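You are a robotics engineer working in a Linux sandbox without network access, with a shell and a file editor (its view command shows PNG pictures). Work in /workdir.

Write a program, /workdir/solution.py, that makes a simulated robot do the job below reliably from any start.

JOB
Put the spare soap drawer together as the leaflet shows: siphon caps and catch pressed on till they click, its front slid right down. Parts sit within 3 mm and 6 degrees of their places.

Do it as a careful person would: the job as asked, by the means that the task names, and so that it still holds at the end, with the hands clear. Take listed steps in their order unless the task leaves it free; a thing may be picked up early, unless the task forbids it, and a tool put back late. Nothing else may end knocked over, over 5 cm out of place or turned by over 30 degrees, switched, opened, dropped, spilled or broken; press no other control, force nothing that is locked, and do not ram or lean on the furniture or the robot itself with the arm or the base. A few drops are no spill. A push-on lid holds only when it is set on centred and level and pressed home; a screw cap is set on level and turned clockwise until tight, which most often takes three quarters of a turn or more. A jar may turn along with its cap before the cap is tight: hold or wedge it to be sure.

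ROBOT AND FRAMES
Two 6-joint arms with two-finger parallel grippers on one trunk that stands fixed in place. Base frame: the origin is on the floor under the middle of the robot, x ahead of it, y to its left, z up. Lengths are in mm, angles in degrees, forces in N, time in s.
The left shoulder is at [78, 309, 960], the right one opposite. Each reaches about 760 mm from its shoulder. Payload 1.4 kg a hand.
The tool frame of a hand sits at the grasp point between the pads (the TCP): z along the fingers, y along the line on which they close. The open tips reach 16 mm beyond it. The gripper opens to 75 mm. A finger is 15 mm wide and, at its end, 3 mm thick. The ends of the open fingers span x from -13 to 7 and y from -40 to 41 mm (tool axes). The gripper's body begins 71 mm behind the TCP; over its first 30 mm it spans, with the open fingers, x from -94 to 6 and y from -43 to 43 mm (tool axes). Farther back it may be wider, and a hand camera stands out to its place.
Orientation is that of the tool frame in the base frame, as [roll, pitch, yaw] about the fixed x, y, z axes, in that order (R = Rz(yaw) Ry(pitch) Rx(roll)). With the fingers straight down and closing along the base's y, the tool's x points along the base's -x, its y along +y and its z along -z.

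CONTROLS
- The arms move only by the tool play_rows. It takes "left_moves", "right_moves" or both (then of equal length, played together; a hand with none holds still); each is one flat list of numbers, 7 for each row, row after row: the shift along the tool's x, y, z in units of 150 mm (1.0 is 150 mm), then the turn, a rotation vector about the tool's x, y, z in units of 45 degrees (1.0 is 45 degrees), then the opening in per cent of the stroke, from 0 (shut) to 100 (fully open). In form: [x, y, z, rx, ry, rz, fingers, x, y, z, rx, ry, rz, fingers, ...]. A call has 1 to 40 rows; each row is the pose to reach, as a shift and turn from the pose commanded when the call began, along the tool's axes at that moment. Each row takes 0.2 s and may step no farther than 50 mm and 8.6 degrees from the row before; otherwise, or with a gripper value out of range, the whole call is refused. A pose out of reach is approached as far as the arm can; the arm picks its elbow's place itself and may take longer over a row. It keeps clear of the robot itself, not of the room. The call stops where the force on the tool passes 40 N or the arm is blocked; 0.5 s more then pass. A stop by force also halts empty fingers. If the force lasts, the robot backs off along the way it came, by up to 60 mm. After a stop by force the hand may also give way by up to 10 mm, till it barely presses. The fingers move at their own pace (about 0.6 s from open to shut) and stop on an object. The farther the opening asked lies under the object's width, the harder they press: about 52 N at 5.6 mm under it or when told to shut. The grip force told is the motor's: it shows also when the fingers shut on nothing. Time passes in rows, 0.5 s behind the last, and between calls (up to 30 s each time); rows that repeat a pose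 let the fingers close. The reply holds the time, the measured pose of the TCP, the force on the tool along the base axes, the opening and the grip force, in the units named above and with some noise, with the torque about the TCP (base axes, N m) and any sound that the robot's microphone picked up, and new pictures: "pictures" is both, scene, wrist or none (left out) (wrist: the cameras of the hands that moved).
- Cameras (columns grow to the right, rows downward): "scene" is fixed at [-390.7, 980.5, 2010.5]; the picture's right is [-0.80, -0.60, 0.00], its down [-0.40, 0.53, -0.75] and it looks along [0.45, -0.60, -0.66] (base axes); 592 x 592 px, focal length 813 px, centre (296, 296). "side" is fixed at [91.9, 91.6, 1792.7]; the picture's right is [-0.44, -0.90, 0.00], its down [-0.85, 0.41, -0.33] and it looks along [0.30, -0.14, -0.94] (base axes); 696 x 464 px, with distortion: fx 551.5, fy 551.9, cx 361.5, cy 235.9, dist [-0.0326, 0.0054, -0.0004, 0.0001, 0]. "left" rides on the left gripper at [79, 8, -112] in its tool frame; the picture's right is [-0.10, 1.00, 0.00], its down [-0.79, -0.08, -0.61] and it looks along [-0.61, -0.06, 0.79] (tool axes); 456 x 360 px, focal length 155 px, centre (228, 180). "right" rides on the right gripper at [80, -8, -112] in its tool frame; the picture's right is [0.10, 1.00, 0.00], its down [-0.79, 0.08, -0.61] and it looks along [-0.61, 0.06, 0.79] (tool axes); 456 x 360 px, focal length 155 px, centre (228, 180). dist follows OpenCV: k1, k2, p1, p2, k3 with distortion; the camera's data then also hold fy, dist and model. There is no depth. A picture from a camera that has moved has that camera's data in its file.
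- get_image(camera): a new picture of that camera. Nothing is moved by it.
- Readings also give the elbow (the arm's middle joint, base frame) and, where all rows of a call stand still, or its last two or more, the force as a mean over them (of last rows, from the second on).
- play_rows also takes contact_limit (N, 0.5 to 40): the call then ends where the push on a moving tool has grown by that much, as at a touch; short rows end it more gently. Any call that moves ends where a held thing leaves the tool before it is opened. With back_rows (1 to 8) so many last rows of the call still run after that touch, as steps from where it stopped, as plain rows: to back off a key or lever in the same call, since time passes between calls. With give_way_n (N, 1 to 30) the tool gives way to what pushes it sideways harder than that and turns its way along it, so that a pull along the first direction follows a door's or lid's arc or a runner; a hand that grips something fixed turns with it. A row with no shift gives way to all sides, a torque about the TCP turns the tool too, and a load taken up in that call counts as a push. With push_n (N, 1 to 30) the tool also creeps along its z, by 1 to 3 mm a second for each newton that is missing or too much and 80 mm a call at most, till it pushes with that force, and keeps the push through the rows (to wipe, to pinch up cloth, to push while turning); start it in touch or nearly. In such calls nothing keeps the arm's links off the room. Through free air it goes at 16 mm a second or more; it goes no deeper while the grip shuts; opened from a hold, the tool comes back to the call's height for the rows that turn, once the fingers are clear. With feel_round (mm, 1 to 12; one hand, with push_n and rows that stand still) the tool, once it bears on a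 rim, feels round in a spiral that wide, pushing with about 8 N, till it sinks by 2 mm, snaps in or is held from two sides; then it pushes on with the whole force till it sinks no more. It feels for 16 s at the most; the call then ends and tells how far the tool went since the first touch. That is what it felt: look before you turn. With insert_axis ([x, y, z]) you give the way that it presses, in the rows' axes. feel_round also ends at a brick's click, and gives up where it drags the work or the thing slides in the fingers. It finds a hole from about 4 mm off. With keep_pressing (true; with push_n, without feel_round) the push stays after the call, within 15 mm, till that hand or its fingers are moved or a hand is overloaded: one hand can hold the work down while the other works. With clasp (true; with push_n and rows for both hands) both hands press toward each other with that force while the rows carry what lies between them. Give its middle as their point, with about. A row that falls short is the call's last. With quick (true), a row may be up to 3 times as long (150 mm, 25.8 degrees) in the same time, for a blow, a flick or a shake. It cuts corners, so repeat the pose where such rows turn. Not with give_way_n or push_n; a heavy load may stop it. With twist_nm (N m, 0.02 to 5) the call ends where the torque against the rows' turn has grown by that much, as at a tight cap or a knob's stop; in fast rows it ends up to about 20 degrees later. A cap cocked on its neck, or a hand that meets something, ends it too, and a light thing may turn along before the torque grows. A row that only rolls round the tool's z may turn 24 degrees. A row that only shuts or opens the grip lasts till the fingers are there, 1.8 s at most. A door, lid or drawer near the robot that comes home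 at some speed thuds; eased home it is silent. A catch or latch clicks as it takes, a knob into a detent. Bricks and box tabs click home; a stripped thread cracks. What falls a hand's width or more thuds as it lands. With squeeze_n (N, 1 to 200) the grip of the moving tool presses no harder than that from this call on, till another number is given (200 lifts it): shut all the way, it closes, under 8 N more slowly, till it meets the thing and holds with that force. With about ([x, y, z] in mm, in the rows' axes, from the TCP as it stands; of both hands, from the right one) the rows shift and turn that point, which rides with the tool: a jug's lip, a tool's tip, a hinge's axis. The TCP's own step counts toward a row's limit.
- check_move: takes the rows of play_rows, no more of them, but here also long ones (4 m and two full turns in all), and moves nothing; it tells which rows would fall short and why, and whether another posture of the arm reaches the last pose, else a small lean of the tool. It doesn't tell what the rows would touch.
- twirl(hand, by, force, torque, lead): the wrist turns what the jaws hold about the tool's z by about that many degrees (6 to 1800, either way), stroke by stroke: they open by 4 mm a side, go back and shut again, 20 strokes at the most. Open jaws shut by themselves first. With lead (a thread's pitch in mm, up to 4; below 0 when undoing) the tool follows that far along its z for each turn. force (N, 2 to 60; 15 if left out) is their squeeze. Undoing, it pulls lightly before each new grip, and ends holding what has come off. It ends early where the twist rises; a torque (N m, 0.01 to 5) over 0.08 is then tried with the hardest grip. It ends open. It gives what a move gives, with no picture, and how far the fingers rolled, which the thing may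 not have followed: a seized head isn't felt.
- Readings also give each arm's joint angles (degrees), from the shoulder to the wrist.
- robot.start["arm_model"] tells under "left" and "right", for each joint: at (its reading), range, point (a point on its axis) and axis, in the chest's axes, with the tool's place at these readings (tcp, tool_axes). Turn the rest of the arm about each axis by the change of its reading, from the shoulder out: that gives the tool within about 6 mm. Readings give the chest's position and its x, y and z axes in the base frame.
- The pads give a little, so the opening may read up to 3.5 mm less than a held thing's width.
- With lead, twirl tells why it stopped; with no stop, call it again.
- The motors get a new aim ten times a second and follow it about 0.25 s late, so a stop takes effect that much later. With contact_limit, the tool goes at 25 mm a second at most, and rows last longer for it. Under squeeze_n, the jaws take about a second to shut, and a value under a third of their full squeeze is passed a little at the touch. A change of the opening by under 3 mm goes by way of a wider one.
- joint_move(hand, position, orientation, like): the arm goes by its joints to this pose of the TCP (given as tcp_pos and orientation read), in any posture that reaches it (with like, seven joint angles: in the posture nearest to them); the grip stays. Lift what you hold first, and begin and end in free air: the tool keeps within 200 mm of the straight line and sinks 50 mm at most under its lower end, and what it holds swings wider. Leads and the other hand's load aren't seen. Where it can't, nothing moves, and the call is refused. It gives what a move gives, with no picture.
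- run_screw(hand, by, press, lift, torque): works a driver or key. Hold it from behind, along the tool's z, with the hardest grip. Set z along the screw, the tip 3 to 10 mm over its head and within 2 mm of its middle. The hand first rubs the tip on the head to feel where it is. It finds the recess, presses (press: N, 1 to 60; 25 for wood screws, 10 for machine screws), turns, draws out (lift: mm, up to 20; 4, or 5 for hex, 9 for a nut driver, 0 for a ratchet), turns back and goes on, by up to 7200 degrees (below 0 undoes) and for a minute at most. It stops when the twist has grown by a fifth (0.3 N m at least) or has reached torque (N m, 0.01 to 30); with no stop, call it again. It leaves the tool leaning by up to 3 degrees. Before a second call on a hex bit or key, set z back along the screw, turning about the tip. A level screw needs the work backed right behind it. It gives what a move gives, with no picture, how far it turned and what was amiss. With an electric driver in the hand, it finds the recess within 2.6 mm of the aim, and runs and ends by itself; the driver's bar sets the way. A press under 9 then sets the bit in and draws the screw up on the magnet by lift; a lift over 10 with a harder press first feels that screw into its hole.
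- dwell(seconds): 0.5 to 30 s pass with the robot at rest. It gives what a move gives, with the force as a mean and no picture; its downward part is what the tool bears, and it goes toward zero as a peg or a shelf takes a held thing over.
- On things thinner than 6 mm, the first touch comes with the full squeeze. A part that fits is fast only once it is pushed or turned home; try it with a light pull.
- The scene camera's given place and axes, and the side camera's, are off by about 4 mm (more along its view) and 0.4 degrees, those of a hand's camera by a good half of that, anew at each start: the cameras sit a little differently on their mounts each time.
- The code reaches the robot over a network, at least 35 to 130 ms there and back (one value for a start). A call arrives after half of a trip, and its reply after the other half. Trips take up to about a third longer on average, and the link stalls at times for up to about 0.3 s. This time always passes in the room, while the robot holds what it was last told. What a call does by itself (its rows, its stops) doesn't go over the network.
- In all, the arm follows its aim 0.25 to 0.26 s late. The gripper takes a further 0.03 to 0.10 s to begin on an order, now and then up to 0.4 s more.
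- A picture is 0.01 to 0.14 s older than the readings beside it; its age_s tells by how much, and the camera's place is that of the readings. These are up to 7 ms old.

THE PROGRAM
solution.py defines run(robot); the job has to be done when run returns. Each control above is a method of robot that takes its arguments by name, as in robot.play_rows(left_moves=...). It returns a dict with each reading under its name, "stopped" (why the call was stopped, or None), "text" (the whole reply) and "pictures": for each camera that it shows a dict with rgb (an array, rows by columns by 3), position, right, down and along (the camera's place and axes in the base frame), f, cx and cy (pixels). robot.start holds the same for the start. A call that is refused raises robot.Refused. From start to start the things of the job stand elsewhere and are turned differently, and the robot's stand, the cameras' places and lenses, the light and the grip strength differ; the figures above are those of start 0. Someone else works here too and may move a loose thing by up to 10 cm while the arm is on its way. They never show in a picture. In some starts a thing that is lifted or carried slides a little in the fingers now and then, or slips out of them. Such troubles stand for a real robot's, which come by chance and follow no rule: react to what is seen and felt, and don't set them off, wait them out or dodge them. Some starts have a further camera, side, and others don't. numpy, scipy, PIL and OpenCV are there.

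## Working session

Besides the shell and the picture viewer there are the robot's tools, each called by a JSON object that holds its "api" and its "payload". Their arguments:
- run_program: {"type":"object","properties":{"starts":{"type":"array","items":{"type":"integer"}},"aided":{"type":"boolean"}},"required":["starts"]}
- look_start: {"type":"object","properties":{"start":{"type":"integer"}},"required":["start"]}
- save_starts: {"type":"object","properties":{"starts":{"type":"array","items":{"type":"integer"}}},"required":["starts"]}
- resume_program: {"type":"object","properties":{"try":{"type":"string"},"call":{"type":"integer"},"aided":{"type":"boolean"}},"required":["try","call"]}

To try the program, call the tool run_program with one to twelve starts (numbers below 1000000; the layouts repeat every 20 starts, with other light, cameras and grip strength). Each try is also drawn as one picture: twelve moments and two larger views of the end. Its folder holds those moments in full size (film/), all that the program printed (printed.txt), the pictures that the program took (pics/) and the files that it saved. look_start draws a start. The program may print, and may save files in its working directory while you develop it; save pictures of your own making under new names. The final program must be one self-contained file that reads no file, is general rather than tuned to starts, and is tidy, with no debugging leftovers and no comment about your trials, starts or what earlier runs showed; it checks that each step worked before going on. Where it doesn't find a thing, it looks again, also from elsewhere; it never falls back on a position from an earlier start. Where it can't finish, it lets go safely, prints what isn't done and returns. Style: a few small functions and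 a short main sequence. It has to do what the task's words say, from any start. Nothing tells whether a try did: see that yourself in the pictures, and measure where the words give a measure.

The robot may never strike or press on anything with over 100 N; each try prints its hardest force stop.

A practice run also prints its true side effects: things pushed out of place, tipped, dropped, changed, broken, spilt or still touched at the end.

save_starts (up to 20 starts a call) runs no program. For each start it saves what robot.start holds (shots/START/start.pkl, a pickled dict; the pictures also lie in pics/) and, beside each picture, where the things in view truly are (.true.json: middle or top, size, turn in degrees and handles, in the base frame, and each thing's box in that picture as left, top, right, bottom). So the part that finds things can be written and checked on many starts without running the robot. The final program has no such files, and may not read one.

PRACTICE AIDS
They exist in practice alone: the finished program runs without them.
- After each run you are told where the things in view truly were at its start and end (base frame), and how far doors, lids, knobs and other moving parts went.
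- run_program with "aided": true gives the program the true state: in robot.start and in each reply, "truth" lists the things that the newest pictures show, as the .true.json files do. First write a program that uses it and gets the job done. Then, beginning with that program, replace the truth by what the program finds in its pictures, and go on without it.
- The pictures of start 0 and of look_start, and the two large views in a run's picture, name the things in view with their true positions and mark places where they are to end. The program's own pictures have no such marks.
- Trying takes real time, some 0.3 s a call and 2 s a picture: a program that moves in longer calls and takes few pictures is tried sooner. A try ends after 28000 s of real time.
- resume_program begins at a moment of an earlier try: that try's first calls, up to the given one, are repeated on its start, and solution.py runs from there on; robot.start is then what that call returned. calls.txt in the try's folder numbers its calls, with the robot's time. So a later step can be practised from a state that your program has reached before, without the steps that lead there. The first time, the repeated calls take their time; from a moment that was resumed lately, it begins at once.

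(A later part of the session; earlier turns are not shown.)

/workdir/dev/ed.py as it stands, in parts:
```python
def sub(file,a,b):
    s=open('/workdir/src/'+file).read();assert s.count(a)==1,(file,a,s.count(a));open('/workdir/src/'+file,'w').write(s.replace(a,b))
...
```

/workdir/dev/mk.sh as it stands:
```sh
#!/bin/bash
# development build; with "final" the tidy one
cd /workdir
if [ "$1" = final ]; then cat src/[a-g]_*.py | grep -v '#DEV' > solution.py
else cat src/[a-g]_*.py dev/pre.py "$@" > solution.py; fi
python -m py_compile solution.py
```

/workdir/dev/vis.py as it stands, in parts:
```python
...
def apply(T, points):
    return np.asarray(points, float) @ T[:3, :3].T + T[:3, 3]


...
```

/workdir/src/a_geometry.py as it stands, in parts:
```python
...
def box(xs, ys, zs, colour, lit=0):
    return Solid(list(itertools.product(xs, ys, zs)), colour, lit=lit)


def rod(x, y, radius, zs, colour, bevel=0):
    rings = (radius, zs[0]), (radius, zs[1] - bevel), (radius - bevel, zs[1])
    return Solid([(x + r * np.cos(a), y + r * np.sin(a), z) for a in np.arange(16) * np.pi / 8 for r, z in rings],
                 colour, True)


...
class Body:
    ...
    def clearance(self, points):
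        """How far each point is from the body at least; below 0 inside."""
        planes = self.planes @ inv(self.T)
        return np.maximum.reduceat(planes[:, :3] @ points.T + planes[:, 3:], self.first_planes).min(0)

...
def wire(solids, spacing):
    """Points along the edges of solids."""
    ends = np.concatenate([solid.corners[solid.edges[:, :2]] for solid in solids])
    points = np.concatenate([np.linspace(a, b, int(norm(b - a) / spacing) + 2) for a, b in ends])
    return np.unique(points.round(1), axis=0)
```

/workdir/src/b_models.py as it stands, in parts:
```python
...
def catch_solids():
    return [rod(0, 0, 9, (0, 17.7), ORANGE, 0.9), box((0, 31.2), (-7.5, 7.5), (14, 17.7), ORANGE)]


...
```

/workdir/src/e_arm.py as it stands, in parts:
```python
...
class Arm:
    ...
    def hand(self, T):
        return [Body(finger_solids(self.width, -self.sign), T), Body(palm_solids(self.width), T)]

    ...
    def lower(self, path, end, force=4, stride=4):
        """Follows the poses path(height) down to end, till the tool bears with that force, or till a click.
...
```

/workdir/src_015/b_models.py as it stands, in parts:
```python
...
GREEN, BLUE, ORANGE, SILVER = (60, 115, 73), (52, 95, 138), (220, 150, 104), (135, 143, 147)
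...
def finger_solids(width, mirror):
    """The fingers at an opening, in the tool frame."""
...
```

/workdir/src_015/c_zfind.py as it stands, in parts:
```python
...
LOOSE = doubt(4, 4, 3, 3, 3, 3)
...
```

```bash
cd /workdir; cat src/f_plan.py src/g_steps.py
```

```text
# ---------------------------------------------------------------- planning

GAP = 6          # room between an open finger and the part
HEADROOM = 100   # height over the board at which things are carried
UNEVEN = [box(xs, ys, (-1, 20), SLATE) for xs, ys in (   # where the drawer and the parts' stands take up the board
    ((-80, 110), (-150, 150)), ((-85, 95), (-240, -165)), ((-90, -10), (160, 300)))]


class Scene:
    """What is known of the work."""

    def __init__(self):
        self.board, self.drawer, self.parts = Body(board_solids()), Body(drawer_solids()), make_parts()
        self.stands, self.surroundings = Body(stand_solids()), Body(surrounding_solids())
        self.bodies = [self.board, self.drawer, *self.parts, Body(PLINTH, np.eye(4)), self.stands]
        self.jostled = 0.1   # how far the drawer may shift on the board from one look to the next

    def begin(self, board):
        """Takes the board to lie in this pose, with the drawer on it and the plates in their holders."""
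        self.board.T = self.drawer.T = self.stands.T = self.surroundings.T = board
        for part in self.parts:
            part.T = None if part.stands else board @ part.holder

    def slots(self, part):
        """The poses of a part in its seat and, if it has one, in its holder."""
        return [self.drawer.T @ part.seat] + ([] if part.holder is None else [self.board.T @ part.holder])

    def follow_drawer(self):
        """Moves the seated parts along with the drawer."""
        for part in self.parts:
            if part.seated:
                part.T = self.drawer.T @ part.seat

    def obstacles(self, part):
        return [body for body in [self.surroundings] + self.bodies if body.T is not None and body is not part]


def aloft(scene, tool, points):
    """The tool's pose raised or lowered till the lowest of these points of it is at carrying height."""
    return raised(tool, scene.board.T[2, 3] + HEADROOM - apply(tool, points)[:, 2].min())


def strain(arm, tools):
    """How near the arm comes to its joints' limits at each tool pose; inf where it can't get there."""
    joints = arm.solve(tools)
    margin = np.nan_to_num(np.minimum(joints - arm.chain.range[:, 0], arm.chain.range[:, 1] - joints))
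    margin[:, 2] -= 20   # near full stretch the elbow's last degrees give no reach
    return np.where(margin.min(1) > 4, (5 / np.maximum(margin, 1)).sum(1), np.inf)


def spare_room(tool, width, bodies):
    """How much more room than it needs the open hand has among these bodies; below 0 if it does not fit."""
    (points, needed), spare = hand_points(width + 2 * GAP), np.inf
    for body in bodies:
        spare = min(spare, (body.clearance(apply(tool, points)) - needed).min())
        if spare < 0:
            break
    return spare


def holds(arm, part, T, grasps):
    """The ways for an arm to hold a part that stands at T: cost and tool pose for each of these grasps that works."""
    ways = [(grasp, T @ twin @ grasp.T) for grasp in grasps for twin in part.twins]
    ways = [(grasp, tool) for grasp, tool in ways if tool[2, 2] < -0.45]
    if not ways:
        return {}
    scene, tools, best = arm.scene, np.array([tool for _, tool in ways]), {}
    obstacles = [Body(part.solids, T)] + scene.obstacles(part)
    shunned = [body for body in obstacles if body is scene.stands or isinstance(body, Part) and not body.seated]
    lifted = raised(tools, scene.board.T[2, 3] + HEADROOM - apply(T, part.corners)[:, 2].min())
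    costs = strain(arm, tools) + strain(arm, lifted) + 15 * (tools[:, 2, 0] + 0.1) ** 2
    for failed in part.failed:
        costs += 3 * np.exp(-(norm(change(failed, tools), axis=1) / 20) ** 2)
    for i in np.argsort(costs)[:np.isfinite(costs).sum()]:
        grasp, tool = ways[i]
        if grasp not in best and spare_room(tool, grasp.width, obstacles) > 0:
            best[grasp] = costs[i] + grasp.cost + max(0, 5 - spare_room(tool, grasp.width, shunned)), tool
    return best


Move = namedtuple("Move", "cost arm grasp start end")


def best_move(arms, starts, ends, limit=np.inf):
    """The cheapest way to carry a part between two places, given each arm's holds at both; or None."""
    moves = [Move(start[grasp][0] + end[grasp][0], arm, grasp, start[grasp][1], end[grasp][1])
             for arm, start, end in zip(arms, starts, ends) for grasp in start if grasp in end]
    for move in sorted(moves, key=lambda move: move.cost):
        if move.cost < limit and all(tool[0, 3] > 340 or move.arm.reaches(*tool.flat) for tool in move[3:]):
            return move


def resting_places(scene, part, attitude):
    """Poses on the board or the bench where the part can rest in this attitude, clear of everything."""
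    edges = np.concatenate([apply(body.T, wire(body.solids, 8)) for body in scene.obstacles(part)])
    body, outline, uneven = Body(part.solids), wire(part.solids, 20), Body(UNEVEN, scene.board.T)
    for y in rng.uniform(-440, 440, 600):
        for x, yaw in rng.uniform((-150, 0), (120, 360), (150, 2)):
            body.T = scene.board.T @ pose((x, y, level_at(x, y)), (0, 0, yaw)) @ attitude
            if body.T[0, 3] > 280 and uneven.clearance(apply(body.T, outline)).min() > 0:
                if (body.clearance(edges[norm(edges - body.T[:3, 3], axis=1) < 130]) > 9).all():
                    yield body.T
                    break


def route(arms, part, goals, attitude):
    """The first move toward one of these poses, and whether it gets there or else to a stop for a new grasp."""
    grasps = part.grasps + part.rescues * part.fallen
    starts, ends = [holds(arm, part, part.T, grasps) for arm in arms], [{} for _ in arms]
    for T, (arm, end) in itertools.product(goals, zip(arms, ends)):
        end.update({grasp: way for grasp, way in holds(arm, part, T, grasps).items()
                    if grasp not in end or way[0] < end[grasp][0]})
    direct = best_move(arms, starts, ends)
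    cost, best = (direct.cost, (direct, True)) if direct else (np.inf, None)
    useful = [grasp for grasp in grasps if any(grasp in ways for ways in starts + ends)]
    for count, T in enumerate(resting_places(arms[0].scene, part, attitude) if cost > 14 and part.stands else ()):
        stops = [holds(arm, part, T, useful) for arm in arms]
        first = best_move(arms, starts, stops, cost - 4)
        second = first and best_move(arms, stops, ends, cost - 4 - first.cost)
        if second:
            cost, best = first.cost + second.cost + 4, (first, False)
        if count > np.clip(3 * cost, 40, 200):
            break
    if not best:
        raise Trouble(f"no grasp brings the {part.name} to its place")
    return best


def plan(arms, part):
    """The next move for a part, and whether it ends in the seat. A part that has fallen over is stood up first."""
    scene, standing, way = arms[0].scene, np.eye(4), part.T[2, 2].round()
    if way == 1:
        return route(arms, part, [scene.drawer.T @ part.seat], standing)
    lying = max(attitudes(part, way, 100), key=lambda side: side[2, :3] @ part.T[2, :3])
    return route(arms, part, itertools.islice(resting_places(scene, part, standing), 80), lying)[0], False


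# ---------------------------------------------------------------- steps

# Where the hand goes to look for the board (x, y, yaw), and for parts (x, y from the board's middle, yaw, tilt).
LOOKOUTS = [(350, -120, 10), (320, -30, 15), (340, -220, 20), (360, -70, -10), (400, -100, 0), (280, -120, 0)]
STATIONS = [((10, 210, 15, 10), (-30, 260, 0, -8), (0, 310, -35, 10)),
            ((30, 90, -25, 10), (-30, 60, -10, -8), (-50, 190, 10, 10)),
            ((30, 300, 30, 10), (-30, 370, 10, -8), (20, 400, -20, 10))]
OFFSETS = [(0, 0), (0, 0), (1.4, 0), (-1.4, 0), (0, 1.4), (0, -1.4), (2.8, 0), (-2.8, 0)]   # along the view, across it
SLIPS = [(0, (2, 0.5, 0.7, 0.3, 0.5, 0.3), 0),   # how far down a part has slid, the spreads about that, a handicap
         (0, (3, 0.5, 1, 0.5, 8, 0.5), 0.1),
         (6, (1.2, 0.5, 1.5, 0.5, 6, 0.5), 0.1)]


def watching(x, y, z, yaw, tilt=10):
    """A tool pose with the fingers down, tilted a little ahead, and the camera looking that way."""
    return pose((x, y, z), (0, 0, yaw)) @ pose(turn=(0, 180 - tilt, 0))


def travel(arm, tool):
    """Goes over a tool pose at carrying height, unless the arm is over it already."""
    points = hand_points(75)[0]
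    if arm.held:
        points = np.r_[points, apply(arm.grip, arm.held.corners)]
    if norm(np.delete(change(arm.T, tool), 2)) > 12:
        up, over = (aloft(arm.scene, T, points) for T in (arm.T, tool))
        if up[2, 3] > arm.T[2, 3] + 10:
            arm.go(up, 15)
        goal = raised(over, max(0, tool[2, 3] - over[2, 3]))
        for T in arm.locate(np.linspace(arm.joints, arm.reach(goal), 9)[1:-1]):   # wide swings of the wrist would sag
            higher = aloft(arm.scene, T, points)
            if higher[2, 3] > T[2, 3] + 12:
                arm.go(higher)
        arm.go(goal)


def park(arm):
    goal = watching(260, 430 * arm.sign, 960, 25 * arm.sign)
    if norm(change(arm.T, goal)[:3]) > 60:
        with suppress(Trouble):
            if arm.scene.board.T is not None:
                travel(arm, goal)
        arm.go(goal, 35)


def find_board(arm):
    """Finds the board with the drawer on it. It lies level and square before the robot."""
    scene, whole = arm.scene, Body(board_solids() + drawer_solids())
    places = np.array(list(itertools.product(np.linspace(330, 490, 4), np.linspace(-130, 70, 5), [730])))
    seen = []
    for x, y, yaw in LOOKOUTS:
        arm.go(watching(x, y, 930, yaw))
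        view = arm.view()
        view.scene = view.scene + [whole]
        lever = nudge_of(pose(view.T[:3, 3]), places.mean(0))
        spread = lever @ doubt(22, 22, 8, 3, 3, 3) @ lever.T
        share = best_fit([view], whole, pose(rng.normal(places, (10, 10, 0))), spread, 4)
        middle = arm.T[:3, 3] - (inv(whole.T) @ arm.T)[:3, 3]
        debug("note", arm, what=f"board {share:.2f}")  #DEV
        if share > 0.65 or share > 0.48 and any(norm(middle - earlier) < 15 for earlier in seen):
            scene.begin(pose(middle))
            return arm.look()
        seen.append(middle)
    raise Trouble("the work board was not found")


def survey(arms, parts):
    """Looks for those of the parts whose place is unknown, from ever new sides."""
    for (attempt, stations), arm in itertools.product(enumerate(STATIONS), arms):
        missing, board, views = [part for part in parts if part.T is None], arm.scene.board.T, []
        if not missing:
            return
        arm.opening = 75
        for x, y, yaw, tilt in stations:
            arm.go(board @ watching(x, y * arm.sign, 165, yaw * arm.sign, tilt))
            views.append(arm.look())
            views[-1].scene = views[-1].scene + [arm.scene.surroundings]
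        for part in missing:
            find(views, part, arm.scene, attempt)
        park(arm)


def confirm(arm, part):
    """Looks whether the part still is where it was."""
    view, before = arm.look(), part.T
    if len(view.edge_points(part, 1.5)[0]) < 40:   # hidden from here, so only the fingers can tell
        return
    lever = nudge_of(pose(view.T[:3, 3]), before[:3, 3])
    spread = part.doubt + lever @ view.doubt @ lever.T
    share = best_fit([view], part, [before], spread)
    if share < 0.6 and part.doubt is not FIXED:
        share = best_fit([view], part, [part.T, before, before], spread + LOOSE)
    debug("refit", None, view, part=part, shares=[share])  #DEV
    enough = 0.3 if part.doubt is FIXED else 0.44 if part.failed else 0.58
    if share < enough or norm(change(before, part.T)[:3]) > 15:
        raise Trouble("it is not where it was")


def sharpen(arm, part):
    """Improves the part's pose from close by, if enough of it can be seen."""
    view, before = arm.view(), part.T
    share = best_fit([view], part, [before], part.doubt / 9 + doubt(0.8, 0.8, 0.8, 0.2, 0.2, 0.2), 1)
    debug("look", arm, view, shares=[1, 1], miss=np.zeros(6), slack=0)  #DEV
    debug("refit", None, view, part=part, shares=[share], moved=change(before, part.T))  #DEV
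    if share < 0.55:
        part.T = before


def check_grip(arm):
    """Looks how the held part sits in the fingers: much as it was gripped, slid down, or pivoted."""
    view, part, results = arm.look(), arm.held, []
    for slide, spreads, handicap in SLIPS[:2 if part.low else 3]:   # a slide would not show on a low part
        part.T = start = raised(arm.T @ arm.gripped, -slide)
        lever = nudge_of(upright(arm.T), start[:3, 3])
        spread = lever @ doubt(*spreads) @ lever.T + doubt(0, 0, 0, 0, 0, 4 * part.clicks)   # round parts can spin
        share = fit([view], [part], {part: spread}, 1).shares[0]
        step = change(start, part.T)
        results.append((share - handicap - 0.01 * step @ inv(spread) @ step, handicap, inv(arm.T) @ part.T))
        shares = [share] if not handicap else shares + [share]  #DEV
    _, slipped, arm.grip = max(results, key=lambda result: result[0])
    which = [arm.grip is r[2] for r in results].index(True)  #DEV
    debug("grip", arm, slip=change(arm.gripped, arm.grip), wide=change(arm.gripped, results[1][2]), shares=shares, slid=which)  #DEV
    if slipped:
        arm.gripped = arm.grip
    arm.update()
    debug("refit", None, view, part=part, shares=[shares[which]])  #DEV


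def feel_ground(arm, part, path):
    """Touches down beside a low part. That tells better than a picture how far it is along the line of sight."""
    arm.lower(path, -9, 4, 2)
    error = apply(arm.T, arm.hand(arm.T)[0].corners)[:, 2].min() - apply(part.T, part.corners)[:, 2].min()
    sight = part.T[:3, 3] - (arm.T @ arm.mount)[:3, 3]
    debug("note", arm, what=f"ground {error:.1f} F{arm.force[2]:.0f}")  #DEV
    if arm.force[2] > 4 and abs(error) < 7:
        part.T = pose(sight * error / sight[2]) @ part.T
    arm.ease()
    return min(0, arm.T[2, 3] - path(0)[2, 3] + 1.5)


def pick(part, move):
    """Comes down on the part in the plane of the fingers, grips it and lifts it."""
    arm, tool = move.arm, inv(part.T) @ move.start
    up = (0, 0, 1) - move.start[2, 1] * move.start[:3, 1]
    clear = apply(part.T, part.corners)[:, 2].max() + 20 - move.start[2, 3]

    def path(height):
        return pose(up * height / up[2]) @ part.T @ tool

    arm.opening = min(75, move.grasp.width + 2 * GAP)
    travel(arm, move.start)
    arm.go(path(clear + 20))
    confirm(arm, part)
    arm.go(path(clear + 2), 6)
    arm.settle(path(clear + 2), 1.2)
    if arm.lower(path, 5, stride=6) > 8:
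        raise Trouble("a finger came down on something")
    sharpen(arm, part)
    arm.settle(path(4), 1)
    arm.lower(path, 0)
    arm.settle(path(feel_ground(arm, part, path) if part.low else 0))
    off = change(np.eye(4), inv(path(0)) @ arm.T) * [1, 0, 1, 0, 1, 0]
    arm.set_opening(0)
    debug("shut", arm, off=off)  #DEV
    if not max(move.grasp.width - 4.5, 1.2) < arm.width < move.grasp.width + 1:
        raise Trouble("the fingers missed it")
    arm.held = part
    arm.grip = arm.gripped = inv(move.grasp.T @ pose(off[:3], off[3:]))
    arm.go(raised(arm.T, 30), 5)


def release(arm):
    """Lets go, draws the fingers back the way they taper, and lifts the hand."""
    arm.held = None
    arm.set_opening(arm.opening or min(75, arm.width + 1 + 2 * GAP))
    arm.go(arm.T @ pose((-7, 0, -20)), 5)
    arm.go(raised(arm.T, 28), 8)


def set_down(arm, place):
    """Puts the held part down in that pose."""
    def path(height):
        return raised(place @ inv(arm.grip), height)

    travel(arm, path(0))
    arm.go(path(30), 15)
    check_grip(arm)
    arm.lower(path, -12, 3)
    arm.ease()
    part = arm.held
    release(arm)
    part.T = place


def insert(arm, seat):
    """Slides the held part down into its seat. Where it catches on the way, it is tried a little aside."""
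    part, scene = arm.held, arm.scene
    place, aside = inv(scene.drawer.T) @ seat, (0, 0)

    def path(height):
        tool = scene.drawer.T @ place @ inv(arm.grip)
        return pose(upright(tool)[:3, :3] @ (*aside, height)) @ tool

    travel(arm, path(0))
    arm.go(path(part.stroke + 28), 15)
    check_grip(arm)
    arm.lower(path, part.stroke + 5)
    for aside in OFFSETS:
        arm.settle(path(part.stroke + 5), 0.8)
        check_grip(arm)
        arm.settle(path(part.stroke + 4), 0.3)
        scene.jostled = 1.5
        if arm.lower(path, -6, 5, 3) < part.stroke / 3 + 2:
            arm.lower(path, -10, part.push, 3)
        arm.ease()
        height = arm.T[2, 3] - path(0)[2, 3]
        debug("stop", arm, left=height, gap=change(path(0), arm.T), click=part.seated)  #DEV
        if part.seated if part.clicks else height < part.leeway:
            return release(arm)
        arm.go(raised(arm.T, max(5, part.stroke + 8 - height)), 3)
        if height < -3:   # it went right past its seat, so it needs a new grip
            break
    raise Trouble("it does not go in")


def check_seat(arm, part):
    """Looks whether the part has stayed in its seat."""
    view, scene = arm.look(), arm.scene
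    share = best_fit([view], part, [scene.drawer.T @ part.seat], doubt(1, 1, 1, 1, 1, 1))
    debug("refit", None, view, part=part, shares=[share])  #DEV
    debug("seated", arm, off=change(scene.drawer.T @ part.seat, part.T))  #DEV
    part.seated, scene.jostled = part.seated or share > 0.45, 0.5
    if not part.seated:
        raise Trouble("it is not seen in its place")


def recover(arm, origin):
    """Frees the hand after a mishap. A loose part that it still holds goes back to where it came from."""
    for place in (origin, origin, None):
        with suppress(Trouble):
            arm.ease()
            loose = arm.held and arm.width > 1 and not arm.held.seated
            return set_down(arm, place) if loose and place is not None else release(arm)


def assemble(arms, part):
    """Brings one part into its seat, by way of a stop where it needs a new grasp."""
    for _ in range(9):
        arms[0].scene.follow_drawer()
        for arm in arms:
            park(arm)
        survey(arms, [part])
        if part.seated:
            return
        if part.T is None:
            raise Trouble(f"the {part.name} was not found")
        move, last = plan(arms, part)
        debug("plan", move.arm, name=part.name, last=last, cost=move.cost)  #DEV
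        origin, end = (tool @ inv(move.grasp.T) for tool in (move.start, move.end))
        try:
            pick(part, move)
            if last:
                insert(move.arm, end)
                check_seat(move.arm, part)
            else:
                set_down(move.arm, end)
                part.doubt = STANDING
        except Trouble as trouble:
            debug("trouble", move.arm, why=str(trouble))  #DEV
            recover(move.arm, origin)
            part.failed.append(move.start)
            part.T = None
            arms = sorted(arms, key=lambda arm: arm is not move.arm)
    raise Trouble(f"the {part.name} would not go into its place")


def run(robot):
    robot = Spy(robot)  #DEV
    scene = Scene()
    arms = [Arm(robot, side, scene) for side in ("right", "left")]
    try:
        park(arms[1])
        find_board(arms[0])
        survey(arms, scene.parts)
        for part in scene.parts:
            assemble(arms, part)
    except Trouble as trouble:
        print(f"Stopped: {trouble}. Not fitted:", ", ".join(part.name for part in scene.parts if not part.seated))
    except Exception: print(traceback.format_exc())  #DEV
    finally: dump()  #DEV
    for arm in arms:
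        with suppress(Trouble):
            park(arm)
```

```bash
cd /workdir; cat dev/ed.py dev/pre.py dev/drop.py dev/t130.py dev/t107.py dev/t122.py dev/lg.py; ls runs | tail -40
```

```text
def sub(file,a,b):
    s=open('/workdir/src/'+file).read();assert s.count(a)==1,(file,a,s.count(a));open('/workdir/src/'+file,'w').write(s.replace(a,b))
def between(file,a,b,new):
    s=open('/workdir/src/'+file).read();i=s.index(a);j=s.index(b,i) if b else len(s);open('/workdir/src/'+file,'w').write(s[:i]+new+s[j:])
import pickle, time, traceback, re as _re
LOG=[];TRUTH={};LAST={}
TN={'green cap':'green siphon cap','blue cap':'blue siphon cap','cover':'softener cover','comb':'lint comb','flap':'liquid flap','catch':'release catch','front':'drawer front'}
TC={'green cap':((0,0,34.5),0),'blue cap':((0,0,34.5),0),'catch':((11.5,0,9),0),'flap':((0,0,37),90),'comb':((0,0,37),90),'cover':((0,0,14),0),'front':((0,0,39),0)}
def truepose(name,t):
    T=pose(t['centre'],(0,0,t['yaw']+TC[name][1]))@pose(-np.array(TC[name][0]))
    if t['tilt']==0: T[2,3]=t['foot_top_z'][0]
    return T
class Spy:
    def __init__(s,r): s.r=r;s.start=r.start;s.Refused=r.Refused;s.n=0;s.see(r.start);LOG.append(dict(kind='start',start=r.start))
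    def see(s,r):
        t=r.get('truth')
        if t:
            for x in (t if isinstance(t,list) else t.get('things',[])): TRUTH[x['name']]=x
        LAST['truth']=t;LAST['t']=r.get('t',LAST.get('t'));LAST['call']=s.n
    def __getattr__(s,n):
        def f(**k):
            s.n+=1;r=getattr(s.r,n)(**k);s.see(r)
            if n=='get_image' and 'heard' in r['text']: LOG.append(dict(kind='note',what='IMG '+r['text'][r['text'].index('heard'):][:30]))
            return r
        return f
def debug(kind,arm=None,view=None,**k):
    e=dict(kind=kind,t=LAST.get('t'),call=LAST.get('call'),cpu=time.process_time())
    if arm is not None: e.update(side=arm.side,T=arm.T,force=arm.force,width=arm.width,held=arm.held and arm.held.name,grip=arm.grip,lag=np.array(arm.aim-arm.joints),joints=arm.joints,error=arm.error.copy(),mount=getattr(arm,'mount',None))
    if view is not None:
        e.update(cam=view.T,rgb=view.rgb,f=view.f,centre=view.centre,truth=LAST.get('truth'),poses=[(getattr(b,'name',len(b.solids)),b.T) for b in view.scene])
    if 'reply' in k:
        r=k.pop('reply');e.update(stopped=r['stopped'],text=' '.join(l for l in r['text'].split('\n') if not _re.match(r'(left_|right_|chest|t:|truth)',l))[:500])
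    if 'part' in k: k['pT']=k['part'].T;k['part']=k['part'].name
    e.update(k);LOG.append(e)
def dump(): pickle.dump(LOG,open('log.pkl','wb'))
# dev scenario: let chosen parts fall over once, then fit only those
_pick=pick;DONE=set()
def pick(part,move):
    _pick(part,move)
    if part.name in DONE: return
    DONE.add(part.name);arm=move.arm
    r=np.random.default_rng(int(abs(arm.robot.start['right_tcp_pos'][0])*100))
    if part.name=='front': goal=nudged(arm.T,np.r_[0,0,0,part.T[:3,1]*TILT])
    else:
        goal=raised(arm.T,5)
        a=r.uniform(0,360)
        for k in range(12):
            g=nudged(raised(arm.T,25),np.r_[0,0,0,35*np.cos(np.radians(a+97*k)),35*np.sin(np.radians(a+97*k)),0])
            if strain(arm,g[None])[0]<5 and g[2,2]<-.7 and g[2,0]<.4: goal=g;break
        arm.go(raised(arm.T,25),8)
    arm.go(goal,6)
    if part.name=='front': arm.go(raised(arm.T,-15),6)
    arm.held=None;arm.set_opening(70)
    raise Trouble('dev drop')
_make=make_parts;_assemble=assemble
def assemble(arms,part):
    if part.name in WHICH(arms[0].scene.board.T[:3,3]): _assemble(arms,part)
from vw import *
from lg import f
from t107 import things,origin
for run in map(int,sys.argv[1].split(',')):
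  for d in sorted(glob.glob(f'/workdir/runs/{run:03d}_*')):
    s=int(d.split('start')[-1]);L=log(run,s);O=origin(L)
    for i,e in enumerate(L):
        if e['kind']=='note' and e['what'].startswith('ground'):
            p=max(j for j in range(i) if L[j]['kind']=='plan');R=[L[j] for j in range(p,i) if L[j]['kind']=='refit'];a=next(L[j] for j in range(p,i) if L[j]['kind']=='look')
            t=things(R[0]).get('release catch')
            if not t: continue
            B=R[0]['poses'][0][1];lev=t['foot_top_z'][0]-730
            tips=apply(e['T'],Body(finger_solids(e['width'],1)).corners)[:,2].min()-B[2,3]-lev
            print(run,s,i,e['what'],'| part z',f(np.array([r['pT'][2,3]-B[2,3]-lev for r in R])),'share',f(np.array([r['shares'][0] for r in R]),2),'tips %.1f'%tips,'look',f(a['shares']),'prior sd z %.1f'%np.sqrt(a['spread'][2,2]),'miss z %.1f'%a['miss'][2])
from vw import *
from lg import f
TC={'green cap':((0,0,34.5),0),'blue cap':((0,0,34.5),0),'catch':((11.5,0,9),0),'flap':((0,0,37),90),'comb':((0,0,37),90),'cover':((0,0,14),0),'front':((0,0,39),0)}
TN={'green cap':'green siphon cap','blue cap':'blue siphon cap','cover':'softener cover','comb':'lint comb','flap':'liquid flap','catch':'release catch','front':'drawer front'}
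def things(e):
    t=e.get('truth') or [];return {x['name']:x for x in (t if isinstance(t,list) else t.get('things',[]))}
def origin(L):
    for e in L:
        t=things(e)
        if 'liquid flap' in t: O=np.array(t['liquid flap']['centre'])-(50,200,0);O[2]=730;return O
if __name__=='__main__':
  name=sys.argv[2]
  for run in map(int,sys.argv[1].split(',')):
    for d in sorted(glob.glob(f'/workdir/runs/{run:03d}_*')):
        s=int(d.split('start')[-1])
        try: L=log(run,s)
        except Exception: continue
        O=origin(L);n=0
        for i,e in enumerate(L):
            if e['kind']=='shut': n=0;off=e['off']
            if e['kind']=='grip' and e['held']==name:
                n+=1
                r=L[i+1];t=things(r).get(TN[name])
                if not t or n>2: continue
                B=r['poses'][0][1];T=r['pT'];err=apply(T,TC[name][0])-B[:3,3]-(np.array(t['centre'])-O)
                U=upright(e['T'])[:3,:3];nxt=next((x for x in L[i:] if x['kind'] in('stop','trouble','plan')),None)
                print(run,s,i,n,'gPG'[e.get('slid',0)],'off',f(off[[0,2,4]]),'slip',f(e['slip'][[0,2,4]]),'wide',f(e['wide'][[0,2,4]]),f(e['shares'],2),'err',f(err@U),'tilt',t['tilt'],'%.0f'%np.degrees(np.arccos(T[2,2])),'->',nxt and (nxt['kind'],round(nxt.get('left',0)),nxt.get('click')))
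from t119 import *
D=[d for d in D if d['s']!=6013]
def trial(hw=7.5,length=31.5,zs=(13.3,16.7),r=9.15,top=18,foot=0):
  R=[];p=PARTS['catch'];Body.__init__(p,[rod(0, 0, r, (foot, top), ORANGE, 0.9), box((0, length), (-hw, hw), zs, ORANGE)])
  for d in D:
    v,p=setup(d)
    p.T=start=d['T0'];lever=nudge_of(upright(d['tool']),start[:3,3]);spread=lever@doubt(*SLIPS[0][1])@lever.T+doubt(0,0,0,0,0,4)
    share=fit([v],[p],{p:spread},1).shares[0];T=p.T
    err=(apply(T,(11.5,0,9))-d['B'][:3,3]-(np.array(d['truth']['centre'])-d['O']))@upright(d['tool'])[:3,:3]
    R.append(((yaw(T)-d['truth']['yaw']+180)%360-180,*err,share))
  R=np.array(R)
  print(hw,length,zs,r,top,foot,'mean',f(R.mean(0),3),'std',f(R.std(0),2),'worst yaw',f(np.sort(abs(R[:,0]))[-6:]),flush=True)
if sys.argv[1]=='0':
  trial(7.5,31.3,(14,17.7),9.05,17.7);trial(7.6,31.3,(14,17.7),9.05,17.7);trial(7.4,31.3,(14,17.7),9.05,17.7)
else:
  trial(7.5,31.5,(14,18),9,18);trial(7.5,31.5,(14,17.6),9,17.6);trial(7.5,31,(14,17.7),9,17.7)
from h import *
import re
def f(x,n=1): return '['+' '.join(f'{v:.{n}f}' for v in np.ravel(x))+']'
def show(run,s,level=0,lo=0,hi=1e9):
    L=log(run,s);print('== start',s,'t',round([e['t'] for e in L if e.get('t')][-1]),'cpu',round([e['cpu'] for e in L if e.get('cpu')][-1]));line=''
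    for i,e in enumerate(L):
        k=e['kind']
        if not lo<=i<=hi: continue
        if k=='plan': print(line);line=f"#{i} {e['name'][:5]} {e['side'][0]}{e['cost']:.0f}{'' if e['last'] else ' STOP'}:"
        elif k=='look' and (level>0 or e['slack']>1): line+=f" L{i}{f(e['shares'])}{f(e['miss'][:3])}"+(f"!{e['slack']}" if e['slack']>1 else '')
        elif k=='refit' and (level>0 or e['shares'][0]<.55): line+=f" r{i}:{e['shares'][0]:.2f}"
        elif k=='find' and (level>0 or e['share']>.3): line+=f" F{i}{e['part'][:5]}:{e['share']:.2f}"+(f"?{e['unsure']:.2f}" if e.get('unsure',0)>.7 else '')+('' if e['pT'] is None or e['pT'][2,2]>.9995 else f"t{np.degrees(np.arccos(e['pT'][2,2])):.0f}")
        elif k=='shut' and level>0: line+=f" w{e['width']}"
        elif k=='settle' and (norm(e['gap'][:3])>2.5 or level>0 and e['steps']==6): line+=f" U{i}{f(e['gap'][:3])}"
        elif k=='grip' and (level>0 or abs(e['slip'][[0,2,4]]).max()>2 or e.get('slid')): line+=f" {'gPG'[int(e.get('slid',0))]}{i}{f(e['slip'][[0,2,4]])}"+(f"{f(e['wide'][[0,2,4]])}{f(e['shares'],2)}" if level>0 else '')
        elif k=='stop': line+=f" s{i}:{e['left']:.1f}"+('*' if e['click'] else '')
        elif k=='seated' and (level>0 or abs(e['off']).max()>1.5): line+=f" seat{f(e['off'][:3])}"
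        elif k=='trouble': line+=f" TROUBLE{i} {e['why'][:90]}"
        elif k=='note': line+=f" <{i} {e['what']}>"
        elif k=='play':
            if level>1: line+=f"\n  {i} c{e['call']} {f(e['T'][:3,3])} F{f(e['force'],0)} w{e['width']} {e['text'][:60] if level>2 else ''}"
            for w in re.findall(r'click|thud|crack|out of reach|left the|slid|slip',e['text']): line+=f" ({w}{i})"
    print(line)
if __name__=='__main__':
    a=sys.argv[1:]
    for s in (a[1].split(',') if len(a)>1 and a[1]!='*' else [d.split('start')[-1] for d in sorted(glob.glob(f'/workdir/runs/{int(a[0]):03d}_*'))]): show(int(a[0]),int(s),*map(int,a[2:]))
029_start6007
029_start6010
029_start6011
029_start6013
029_start6015
029_start6016
029_start6017
029_start6019
030_start6100
030_start6101
030_start6102
030_start6103
030_start6105
030_start6107
030_start6109
030_start6111
030_start6113
030_start6115
030_start6117
030_start6119
031_start6102
031_start6104
031_start6106
031_start6108
031_start6110
031_start6112
031_start6114
031_start6116
032_start6102
032_start6204
032_start6205
032_start6207
032_start6208
032_start6210
032_start6211
032_start6212
032_start6213
032_start6215
032_start6218
032_start6219
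```

```bash
cd /workdir/dev; python - <<'E'
from ed import *
sub('b_models.py',"[rod(0, 0, 9, (0, 17.7), ORANGE, 0.9), box((0, 31.2), (-7.5, 7.5), (14, 17.7), ORANGE)]","[rod(0, 0, 9.1, (0, 18), ORANGE, 0.9), box((0, 31.5), (-7.6, 7.6), (14, 18), ORANGE)]")
sub('g_steps.py',"""    arm.lower(path, -9, 4, 2)
    error = apply(arm.T, arm.hand(arm.T)[0].corners)[:, 2].min() - apply(part.T, part.corners)[:, 2].min()
""","""    arm.lower(path, -14, 4, 2)
    fingers = apply(arm.T, wire(finger_solids(arm.width, 1), 4))
    error = fingers[:, 2].min() - 1.5 - apply(part.T, part.corners)[:, 2].min()
""")
sub('g_steps.py',"    if arm.force[2] > 4 and abs(error) < 7:","    if arm.force[2] > 4 and abs(error) < 8 and arm.scene.stands.clearance(fingers).min() > 3:")
E
cd ..; (tail -3 dev/drop.py; echo "WHICH=lambda p:['catch']") > dev/x.py; cat dev/x.py; dev/mk.sh; grep -n "LOOSE" src/*.py
```

```text
_make=make_parts;_assemble=assemble
def assemble(arms,part):
    if part.name in WHICH(arms[0].scene.board.T[:3,3]): _assemble(arms,part)
WHICH=lambda p:['catch']
src/b_models.py:111:LOOSE, STANDING, FIXED = doubt(4, 4, 3, 3, 3, 3), doubt(3, 3, 0.3, 0.3, 0.3, 4), doubt(1, 0.3, 0.3, 0.3, 0.3, 0.3)
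src/c_zfind.py:147:def best_fit(views, body, poses, spread=LOOSE, spacing=1.5):
src/c_zfind.py:177:            merit += max(0, fit([view], [part], {part: LOOSE / 9}).merits[0])
src/c_zfind.py:213:    part.T, part.doubt = found, LOOSE
src/g_steps.py:93:        share = best_fit([view], part, [part.T, before, before], spread + LOOSE)
```

```bash
cd /workdir/dev; python - <<'E'
from ed import *
sub('g_steps.py',"[part.T, before, before], spread + LOOSE)","[part.T, before, before], spread + (part.doubt if part.low else LOOSE))")
E
cd ..; dev/mk.sh
```

```text
(no output)
```

{"api": "run_program", "payload": {"starts": [6319,6312,6308,6300,6301,6303,6306,6309,6314,6316,6317,6304], "aided": true}}

```text
start 6319: the program ran to its end; ended at 817 s after 567 calls; force stops 0; side effects: none; picture: runs/033_start6319/film.png
truly, at the start (base frame, mm): softener cover middle [282.0, 140.0, 750.0], turned -121.0 degrees; liquid flap middle [435.0, 120.0, 767.0], turned -90.0 degrees; lint comb middle [435.0, 195.0, 767.0], turned -90.0 degrees; drawer front middle [402.0, -378.0, 769.0], turned -58.0 degrees; blue siphon cap middle [455.0, -280.0, 764.0], turned -90.0 degrees; green siphon cap middle [390.0, -280.0, 764.0], turned -90.0 degrees; release catch middle [352.0, -262.0, 739.0], turned 108.0 degrees; spare soap drawer middle [385.0, -72.0, 762.0], turned -90.0 degrees; dark work board middle [385.0, -80.0, 734.0], turned -90.0 degrees; drawer leaflet middle [656.0, -23.0, 853.0], turned -96.0 degrees
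truly, at the end (base frame, mm): softener cover middle [424.0, -138.0, 790.0], turned -90.0 degrees; liquid flap middle [362.0, -104.0, 771.0], turned -90.0 degrees; lint comb middle [360.0, 16.0, 771.0], turned -90.0 degrees; drawer front middle [389.0, -211.0, 770.0], turned -90.0 degrees; blue siphon cap middle [425.0, -108.0, 772.0], turned -60.0 degrees; green siphon cap middle [424.0, -23.0, 772.0], turned -46.0 degrees; release catch middle [424.0, 29.0, 794.0], turned -91.0 degrees; spare soap drawer middle [388.0, -75.0, 762.0], turned -90.0 degrees; dark work board middle [385.0, -80.0, 734.0], turned -90.0 degrees

start 6312: the program ran to its end; ended at 612 s after 408 calls; force stops 0; side effects: none; picture: runs/033_start6312/film.png
truly, at the start (base frame, mm): softener cover middle [332.0, 321.0, 741.0], turned -61.0 degrees; liquid flap middle [435.0, 170.0, 767.0], turned -90.0 degrees; lint comb middle [435.0, 245.0, 767.0], turned -90.0 degrees; drawer front middle [385.0, -314.0, 769.0], turned -90.0 degrees; blue siphon cap middle [455.0, -230.0, 764.0], turned -90.0 degrees; green siphon cap middle [390.0, -230.0, 764.0], turned -90.0 degrees; release catch middle [348.0, -237.0, 739.0], turned 121.0 degrees; spare soap drawer middle [385.0, -22.0, 762.0], turned -90.0 degrees; dark work board middle [385.0, -30.0, 734.0], turned -90.0 degrees; drawer leaflet middle [656.0, -113.0, 853.0], turned -91.0 degrees
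truly, at the end (base frame, mm): softener cover middle [422.0, -85.0, 790.0], turned -90.0 degrees; liquid flap middle [360.0, -51.0, 771.0], turned -90.0 degrees; lint comb middle [359.0, 69.0, 771.0], turned -90.0 degrees; drawer front middle [385.0, -314.0, 769.0], turned -90.0 degrees; blue siphon cap middle [422.0, -56.0, 772.0], turned -74.0 degrees; green siphon cap middle [422.0, 29.0, 772.0], turned -60.0 degrees; release catch middle [300.0, -265.0, 739.0], turned 120.0 degrees
Stopped: no grasp brings the catch to its place. Not fitted: catch, front

start 6308: the program ran to its end; ended at 772 s after 515 calls; force stops 0; side effects: none; picture: runs/033_start6308/film.png
truly, at the start (base frame, mm): softener cover middle [236.0, 14.0, 734.0], turned 90.0 degrees; liquid flap middle [435.0, 170.0, 767.0], turned -90.0 degrees; lint comb middle [435.0, 245.0, 767.0], turned -90.0 degrees; drawer front middle [385.0, -314.0, 769.0], turned -90.0 degrees; blue siphon cap middle [455.0, -230.0, 764.0], turned -90.0 degrees; green siphon cap middle [390.0, -230.0, 764.0], turned -90.0 degrees; release catch middle [315.0, -237.0, 739.0], turned -90.0 degrees; spare soap drawer middle [385.0, -22.0, 762.0], turned -90.0 degrees; dark work board middle [385.0, -30.0, 734.0], turned -90.0 degrees; drawer leaflet middle [662.0, -91.0, 853.0], turned -103.0 degrees
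truly, at the end (base frame, mm): softener cover middle [423.0, -84.0, 790.0], turned -90.0 degrees; liquid flap middle [359.0, -50.0, 771.0], turned -90.0 degrees; lint comb middle [358.0, 70.0, 771.0], turned -90.0 degrees; drawer front middle [386.0, -157.0, 770.0], turned -90.0 degrees; blue siphon cap middle [422.0, -55.0, 772.0], turned -75.0 degrees; green siphon cap middle [422.0, 30.0, 772.0], turned -59.0 degrees; release catch middle [422.0, 83.0, 794.0], turned -89.0 degrees

start 6300: the program ran to its end; ended at 1000 s after 685 calls; force stops 0; side effects: none; picture: runs/033_start6300/film.png
truly, at the start (base frame, mm): softener cover middle [441.0, 189.0, 751.0], turned -112.0 degrees; liquid flap middle [535.0, 120.0, 767.0], turned -90.0 degrees; lint comb middle [535.0, 195.0, 767.0], turned -90.0 degrees; drawer front middle [478.0, -385.0, 769.0], turned 46.0 degrees; blue siphon cap middle [534.0, -294.0, 764.0], turned 83.0 degrees; green siphon cap middle [490.0, -280.0, 764.0], turned -90.0 degrees; release catch middle [415.0, -287.0, 739.0], turned -90.0 degrees
truly, at the end (base frame, mm): softener cover middle [523.0, -135.0, 790.0], turned -90.0 degrees; liquid flap middle [460.0, -101.0, 771.0], turned -90.0 degrees; lint comb middle [460.0, 19.0, 771.0], turned -90.0 degrees; drawer front middle [487.0, -208.0, 770.0], turned -90.0 degrees; blue siphon cap middle [523.0, -105.0, 772.0], turned 94.0 degrees; green siphon cap middle [523.0, -20.0, 772.0], turned -59.0 degrees; release catch middle [523.0, 33.0, 794.0], turned -89.0 degrees

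start 6301: the program ran to its end; ended at 819 s after 548 calls; force stops 0; side effects: none; picture: runs/033_start6301/film.png
truly, at the start (base frame, mm): softener cover middle [267.0, 222.0, 743.0], turned 70.0 degrees; liquid flap middle [435.0, 120.0, 767.0], turned -90.0 degrees; lint comb middle [435.0, 195.0, 767.0], turned -90.0 degrees; drawer front middle [385.0, -364.0, 769.0], turned -90.0 degrees; blue siphon cap middle [455.0, -280.0, 764.0], turned -90.0 degrees; green siphon cap middle [390.0, -280.0, 764.0], turned -90.0 degrees; release catch middle [344.0, -295.0, 739.0], turned 113.0 degrees; spare soap drawer middle [385.0, -72.0, 762.0], turned -90.0 degrees; dark work board middle [385.0, -80.0, 734.0], turned -90.0 degrees; drawer leaflet middle [628.0, -117.0, 853.0], turned -92.0 degrees
truly, at the end (base frame, mm): softener cover middle [422.0, -134.0, 790.0], turned -90.0 degrees; liquid flap middle [359.0, -101.0, 771.0], turned -90.0 degrees; lint comb middle [358.0, 19.0, 771.0], turned -90.0 degrees; drawer front middle [386.0, -208.0, 770.0], turned -90.0 degrees; blue siphon cap middle [422.0, -105.0, 772.0], turned -60.0 degrees; green siphon cap middle [422.0, -20.0, 772.0], turned -60.0 degrees; release catch middle [422.0, 32.0, 794.0], turned -89.0 degrees; spare soap drawer middle [386.0, -72.0, 762.0], turned -90.0 degrees; dark work board middle [385.0, -80.0, 734.0], turned -90.0 degrees

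start 6303: the program ran to its end; ended at 922 s after 631 calls; force stops 0; side effects: none; picture: runs/033_start6303/film.png
truly, at the start (base frame, mm): softener cover middle [234.0, 383.0, 744.0], turned -128.0 degrees; liquid flap middle [385.0, 270.0, 767.0], turned -90.0 degrees; lint comb middle [385.0, 345.0, 767.0], turned -90.0 degrees; drawer front middle [348.0, -231.0, 769.0], turned -56.0 degrees; blue siphon cap middle [405.0, -130.0, 764.0], turned -90.0 degrees; green siphon cap middle [340.0, -130.0, 764.0], turned -90.0 degrees; release catch middle [273.0, -117.0, 739.0], turned -84.0 degrees; spare soap drawer middle [335.0, 78.0, 762.0], turned -90.0 degrees; dark work board middle [335.0, 70.0, 734.0], turned -90.0 degrees; drawer leaflet middle [608.0, 158.0, 853.0], turned -95.0 degrees
truly, at the end (base frame, mm): softener cover middle [372.0, 15.0, 790.0], turned -90.0 degrees; liquid flap middle [309.0, 49.0, 771.0], turned -90.0 degrees; lint comb middle [309.0, 169.0, 771.0], turned -90.0 degrees; drawer front middle [336.0, -58.0, 770.0], turned -90.0 degrees; blue siphon cap middle [372.0, 45.0, 772.0], turned -75.0 degrees; green siphon cap middle [372.0, 130.0, 772.0], turned -60.0 degrees; release catch middle [371.0, 182.0, 794.0], turned -91.0 degrees; spare soap drawer middle [335.0, 78.0, 762.0], turned -90.0 degrees; dark work board middle [335.0, 70.0, 734.0], turned -90.0 degrees

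start 6306: the program ran to its end; ended at 765 s after 510 calls; force stops 0; side effects: none; picture: runs/033_start6306/film.png
truly, at the start (base frame, mm): softener cover middle [360.0, 225.0, 749.0], turned -23.0 degrees; liquid flap middle [485.0, 220.0, 767.0], turned -90.0 degrees; lint comb middle [485.0, 295.0, 767.0], turned -90.0 degrees; drawer front middle [435.0, -264.0, 769.0], turned -90.0 degrees; blue siphon cap middle [505.0, -180.0, 764.0], turned -90.0 degrees; green siphon cap middle [440.0, -180.0, 764.0], turned -90.0 degrees; release catch middle [365.0, -186.0, 739.0], turned -90.0 degrees
truly, at the end (base frame, mm): softener cover middle [474.0, -35.0, 790.0], turned -90.0 degrees; liquid flap middle [410.0, 0.0, 771.0], turned -90.0 degrees; lint comb middle [409.0, 120.0, 771.0], turned -90.0 degrees; drawer front middle [437.0, -107.0, 770.0], turned -90.0 degrees; blue siphon cap middle [473.0, -4.0, 772.0], turned -74.0 degrees; green siphon cap middle [473.0, 81.0, 772.0], turned -59.0 degrees; release catch middle [473.0, 133.0, 794.0], turned -90.0 degrees

start 6309: the program ran to its end; ended at 738 s after 509 calls; force stops 0; side effects: none; picture: runs/033_start6309/film.png
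truly, at the start (base frame, mm): softener cover middle [352.0, 304.0, 742.0], turned 100.0 degrees; liquid flap middle [435.0, 170.0, 767.0], turned -90.0 degrees; lint comb middle [435.0, 245.0, 767.0], turned -90.0 degrees; drawer front middle [385.0, -314.0, 769.0], turned -90.0 degrees; blue siphon cap middle [455.0, -230.0, 764.0], turned -90.0 degrees; green siphon cap middle [390.0, -230.0, 764.0], turned -90.0 degrees; release catch middle [308.0, -252.0, 739.0], turned -107.0 degrees; spare soap drawer middle [385.0, -22.0, 762.0], turned -90.0 degrees; dark work board middle [385.0, -30.0, 734.0], turned -90.0 degrees; drawer leaflet middle [626.0, -58.0, 853.0], turned -90.0 degrees
truly, at the end (base frame, mm): softener cover middle [423.0, -86.0, 790.0], turned -90.0 degrees; liquid flap middle [360.0, -51.0, 771.0], turned -90.0 degrees; lint comb middle [359.0, 69.0, 771.0], turned -90.0 degrees; drawer front middle [387.0, -158.0, 770.0], turned -90.0 degrees; blue siphon cap middle [423.0, -55.0, 772.0], turned -74.0 degrees; green siphon cap middle [422.0, 30.0, 772.0], turned -60.0 degrees; release catch middle [422.0, 82.0, 794.0], turned -89.0 degrees
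truly, parts that move: brown mailer right inner wall turns from 90 (shut) to 0 (open) degrees: 0 at the start, 0 to 0 on the way, 0 at the end

start 6314: the program ran to its end; ended at 1064 s after 693 calls; force stops 0; side effects: none; picture: runs/033_start6314/film.png
truly, at the start (base frame, mm): softener cover middle [473.0, 378.0, 740.0], turned 34.0 degrees; liquid flap middle [435.0, 220.0, 767.0], turned -90.0 degrees; lint comb middle [435.0, 295.0, 767.0], turned -90.0 degrees; drawer front middle [385.0, -264.0, 769.0], turned -90.0 degrees; blue siphon cap middle [455.0, -180.0, 764.0], turned -90.0 degrees; green siphon cap middle [390.0, -180.0, 764.0], turned -90.0 degrees; release catch middle [315.0, -187.0, 739.0], turned -90.0 degrees; spare soap drawer middle [385.0, 28.0, 762.0], turned -90.0 degrees; dark work board middle [385.0, 20.0, 734.0], turned -90.0 degrees
truly, at the end (base frame, mm): softener cover middle [423.0, -209.0, 802.0], turned -91.0 degrees; liquid flap middle [360.0, -175.0, 783.0], turned -91.0 degrees; lint comb middle [361.0, -54.0, 783.0], turned -91.0 degrees; drawer front middle [387.0, -281.0, 811.0], turned -91.0 degrees; blue siphon cap middle [423.0, -180.0, 784.0], turned -60.0 degrees; green siphon cap middle [425.0, -95.0, 784.0], turned -61.0 degrees; release catch middle [425.0, -43.0, 806.0], turned -92.0 degrees; spare soap drawer middle [387.0, -146.0, 774.0], turned -91.0 degrees
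Stopped: no grasp brings the front to its place. Not fitted: front

start 6316: the program ran to its end; ended at 856 s after 588 calls; force stops 0; side effects: none; picture: runs/033_start6316/film.png
truly, at the start (base frame, mm): softener cover middle [230.0, 265.0, 749.0], turned -110.0 degrees; liquid flap middle [385.0, 220.0, 767.0], turned -90.0 degrees; lint comb middle [385.0, 295.0, 767.0], turned -90.0 degrees; drawer front middle [325.0, -283.0, 769.0], turned 89.0 degrees; blue siphon cap middle [405.0, -180.0, 764.0], turned -90.0 degrees; green siphon cap middle [340.0, -180.0, 764.0], turned -90.0 degrees; release catch middle [265.0, -186.0, 739.0], turned -90.0 degrees; spare soap drawer middle [335.0, 29.0, 762.0], turned -90.0 degrees; dark work board middle [335.0, 20.0, 734.0], turned -90.0 degrees; drawer leaflet middle [586.0, -56.0, 853.0], turned -95.0 degrees
truly, at the end (base frame, mm): softener cover middle [372.0, -34.0, 790.0], turned -90.0 degrees; liquid flap middle [309.0, 0.0, 771.0], turned -90.0 degrees; lint comb middle [308.0, 120.0, 771.0], turned -90.0 degrees; drawer front middle [335.0, -108.0, 770.0], turned -90.0 degrees; blue siphon cap middle [372.0, -4.0, 772.0], turned -76.0 degrees; green siphon cap middle [372.0, 81.0, 772.0], turned -60.0 degrees; release catch middle [372.0, 133.0, 794.0], turned -91.0 degrees
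truly, parts that move: brown mailer right inner wall turns from 90 (shut) to 0 (open) degrees: 0 at the start, 0 to 0 on the way, 0 at the end

start 6317: the program ran to its end; ended at 1038 s after 714 calls; force stops 0; side effects: none; picture: runs/033_start6317/film.png
truly, at the start (base frame, mm): softener cover middle [344.0, 293.0, 750.0], turned -99.0 degrees; liquid flap middle [435.0, 220.0, 767.0], turned -90.0 degrees; lint comb middle [435.0, 295.0, 767.0], turned -90.0 degrees; drawer front middle [385.0, -264.0, 769.0], turned -90.0 degrees; blue siphon cap middle [455.0, -180.0, 764.0], turned -90.0 degrees; green siphon cap middle [363.0, -174.0, 764.0], turned 24.0 degrees; release catch middle [315.0, -186.0, 739.0], turned -90.0 degrees; spare soap drawer middle [385.0, 29.0, 762.0], turned -90.0 degrees; dark work board middle [385.0, 20.0, 734.0], turned -90.0 degrees; drawer leaflet middle [671.0, 26.0, 853.0], turned -101.0 degrees
truly, at the end (base frame, mm): softener cover middle [423.0, -34.0, 790.0], turned -90.0 degrees; liquid flap middle [360.0, 0.0, 771.0], turned -90.0 degrees; lint comb middle [359.0, 120.0, 771.0], turned -90.0 degrees; drawer front middle [386.0, -107.0, 770.0], turned -90.0 degrees; blue siphon cap middle [422.0, -4.0, 772.0], turned -74.0 degrees; green siphon cap middle [422.0, 81.0, 772.0], turned 42.0 degrees; release catch middle [421.0, 133.0, 794.0], turned -95.0 degrees

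start 6304: the program ran to its end; ended at 829 s after 575 calls; force stops 0; side effects: none; picture: runs/033_start6304/film.png
truly, at the start (base frame, mm): softener cover middle [335.0, 277.0, 740.0], turned -64.0 degrees; liquid flap middle [385.0, 120.0, 767.0], turned -90.0 degrees; lint comb middle [385.0, 195.0, 767.0], turned -90.0 degrees; drawer front middle [335.0, -364.0, 769.0], turned -90.0 degrees; blue siphon cap middle [405.0, -280.0, 764.0], turned -90.0 degrees; green siphon cap middle [340.0, -280.0, 764.0], turned -90.0 degrees; release catch middle [295.0, -274.0, 739.0], turned 143.0 degrees; spare soap drawer middle [335.0, -72.0, 762.0], turned -90.0 degrees; dark work board middle [335.0, -80.0, 734.0], turned -90.0 degrees; drawer leaflet middle [613.0, -57.0, 853.0], turned -80.0 degrees
truly, at the end (base frame, mm): softener cover middle [374.0, -135.0, 790.0], turned -90.0 degrees; liquid flap middle [310.0, -102.0, 771.0], turned -90.0 degrees; lint comb middle [309.0, 18.0, 771.0], turned -90.0 degrees; drawer front middle [337.0, -210.0, 770.0], turned -90.0 degrees; blue siphon cap middle [373.0, -106.0, 772.0], turned -61.0 degrees; green siphon cap middle [373.0, -21.0, 772.0], turned -46.0 degrees; release catch middle [373.0, 31.0, 794.0], turned -90.0 degrees; spare soap drawer middle [337.0, -73.0, 762.0], turned -90.0 degrees; dark work board middle [335.0, -80.0, 734.0], turned -90.0 degrees
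```

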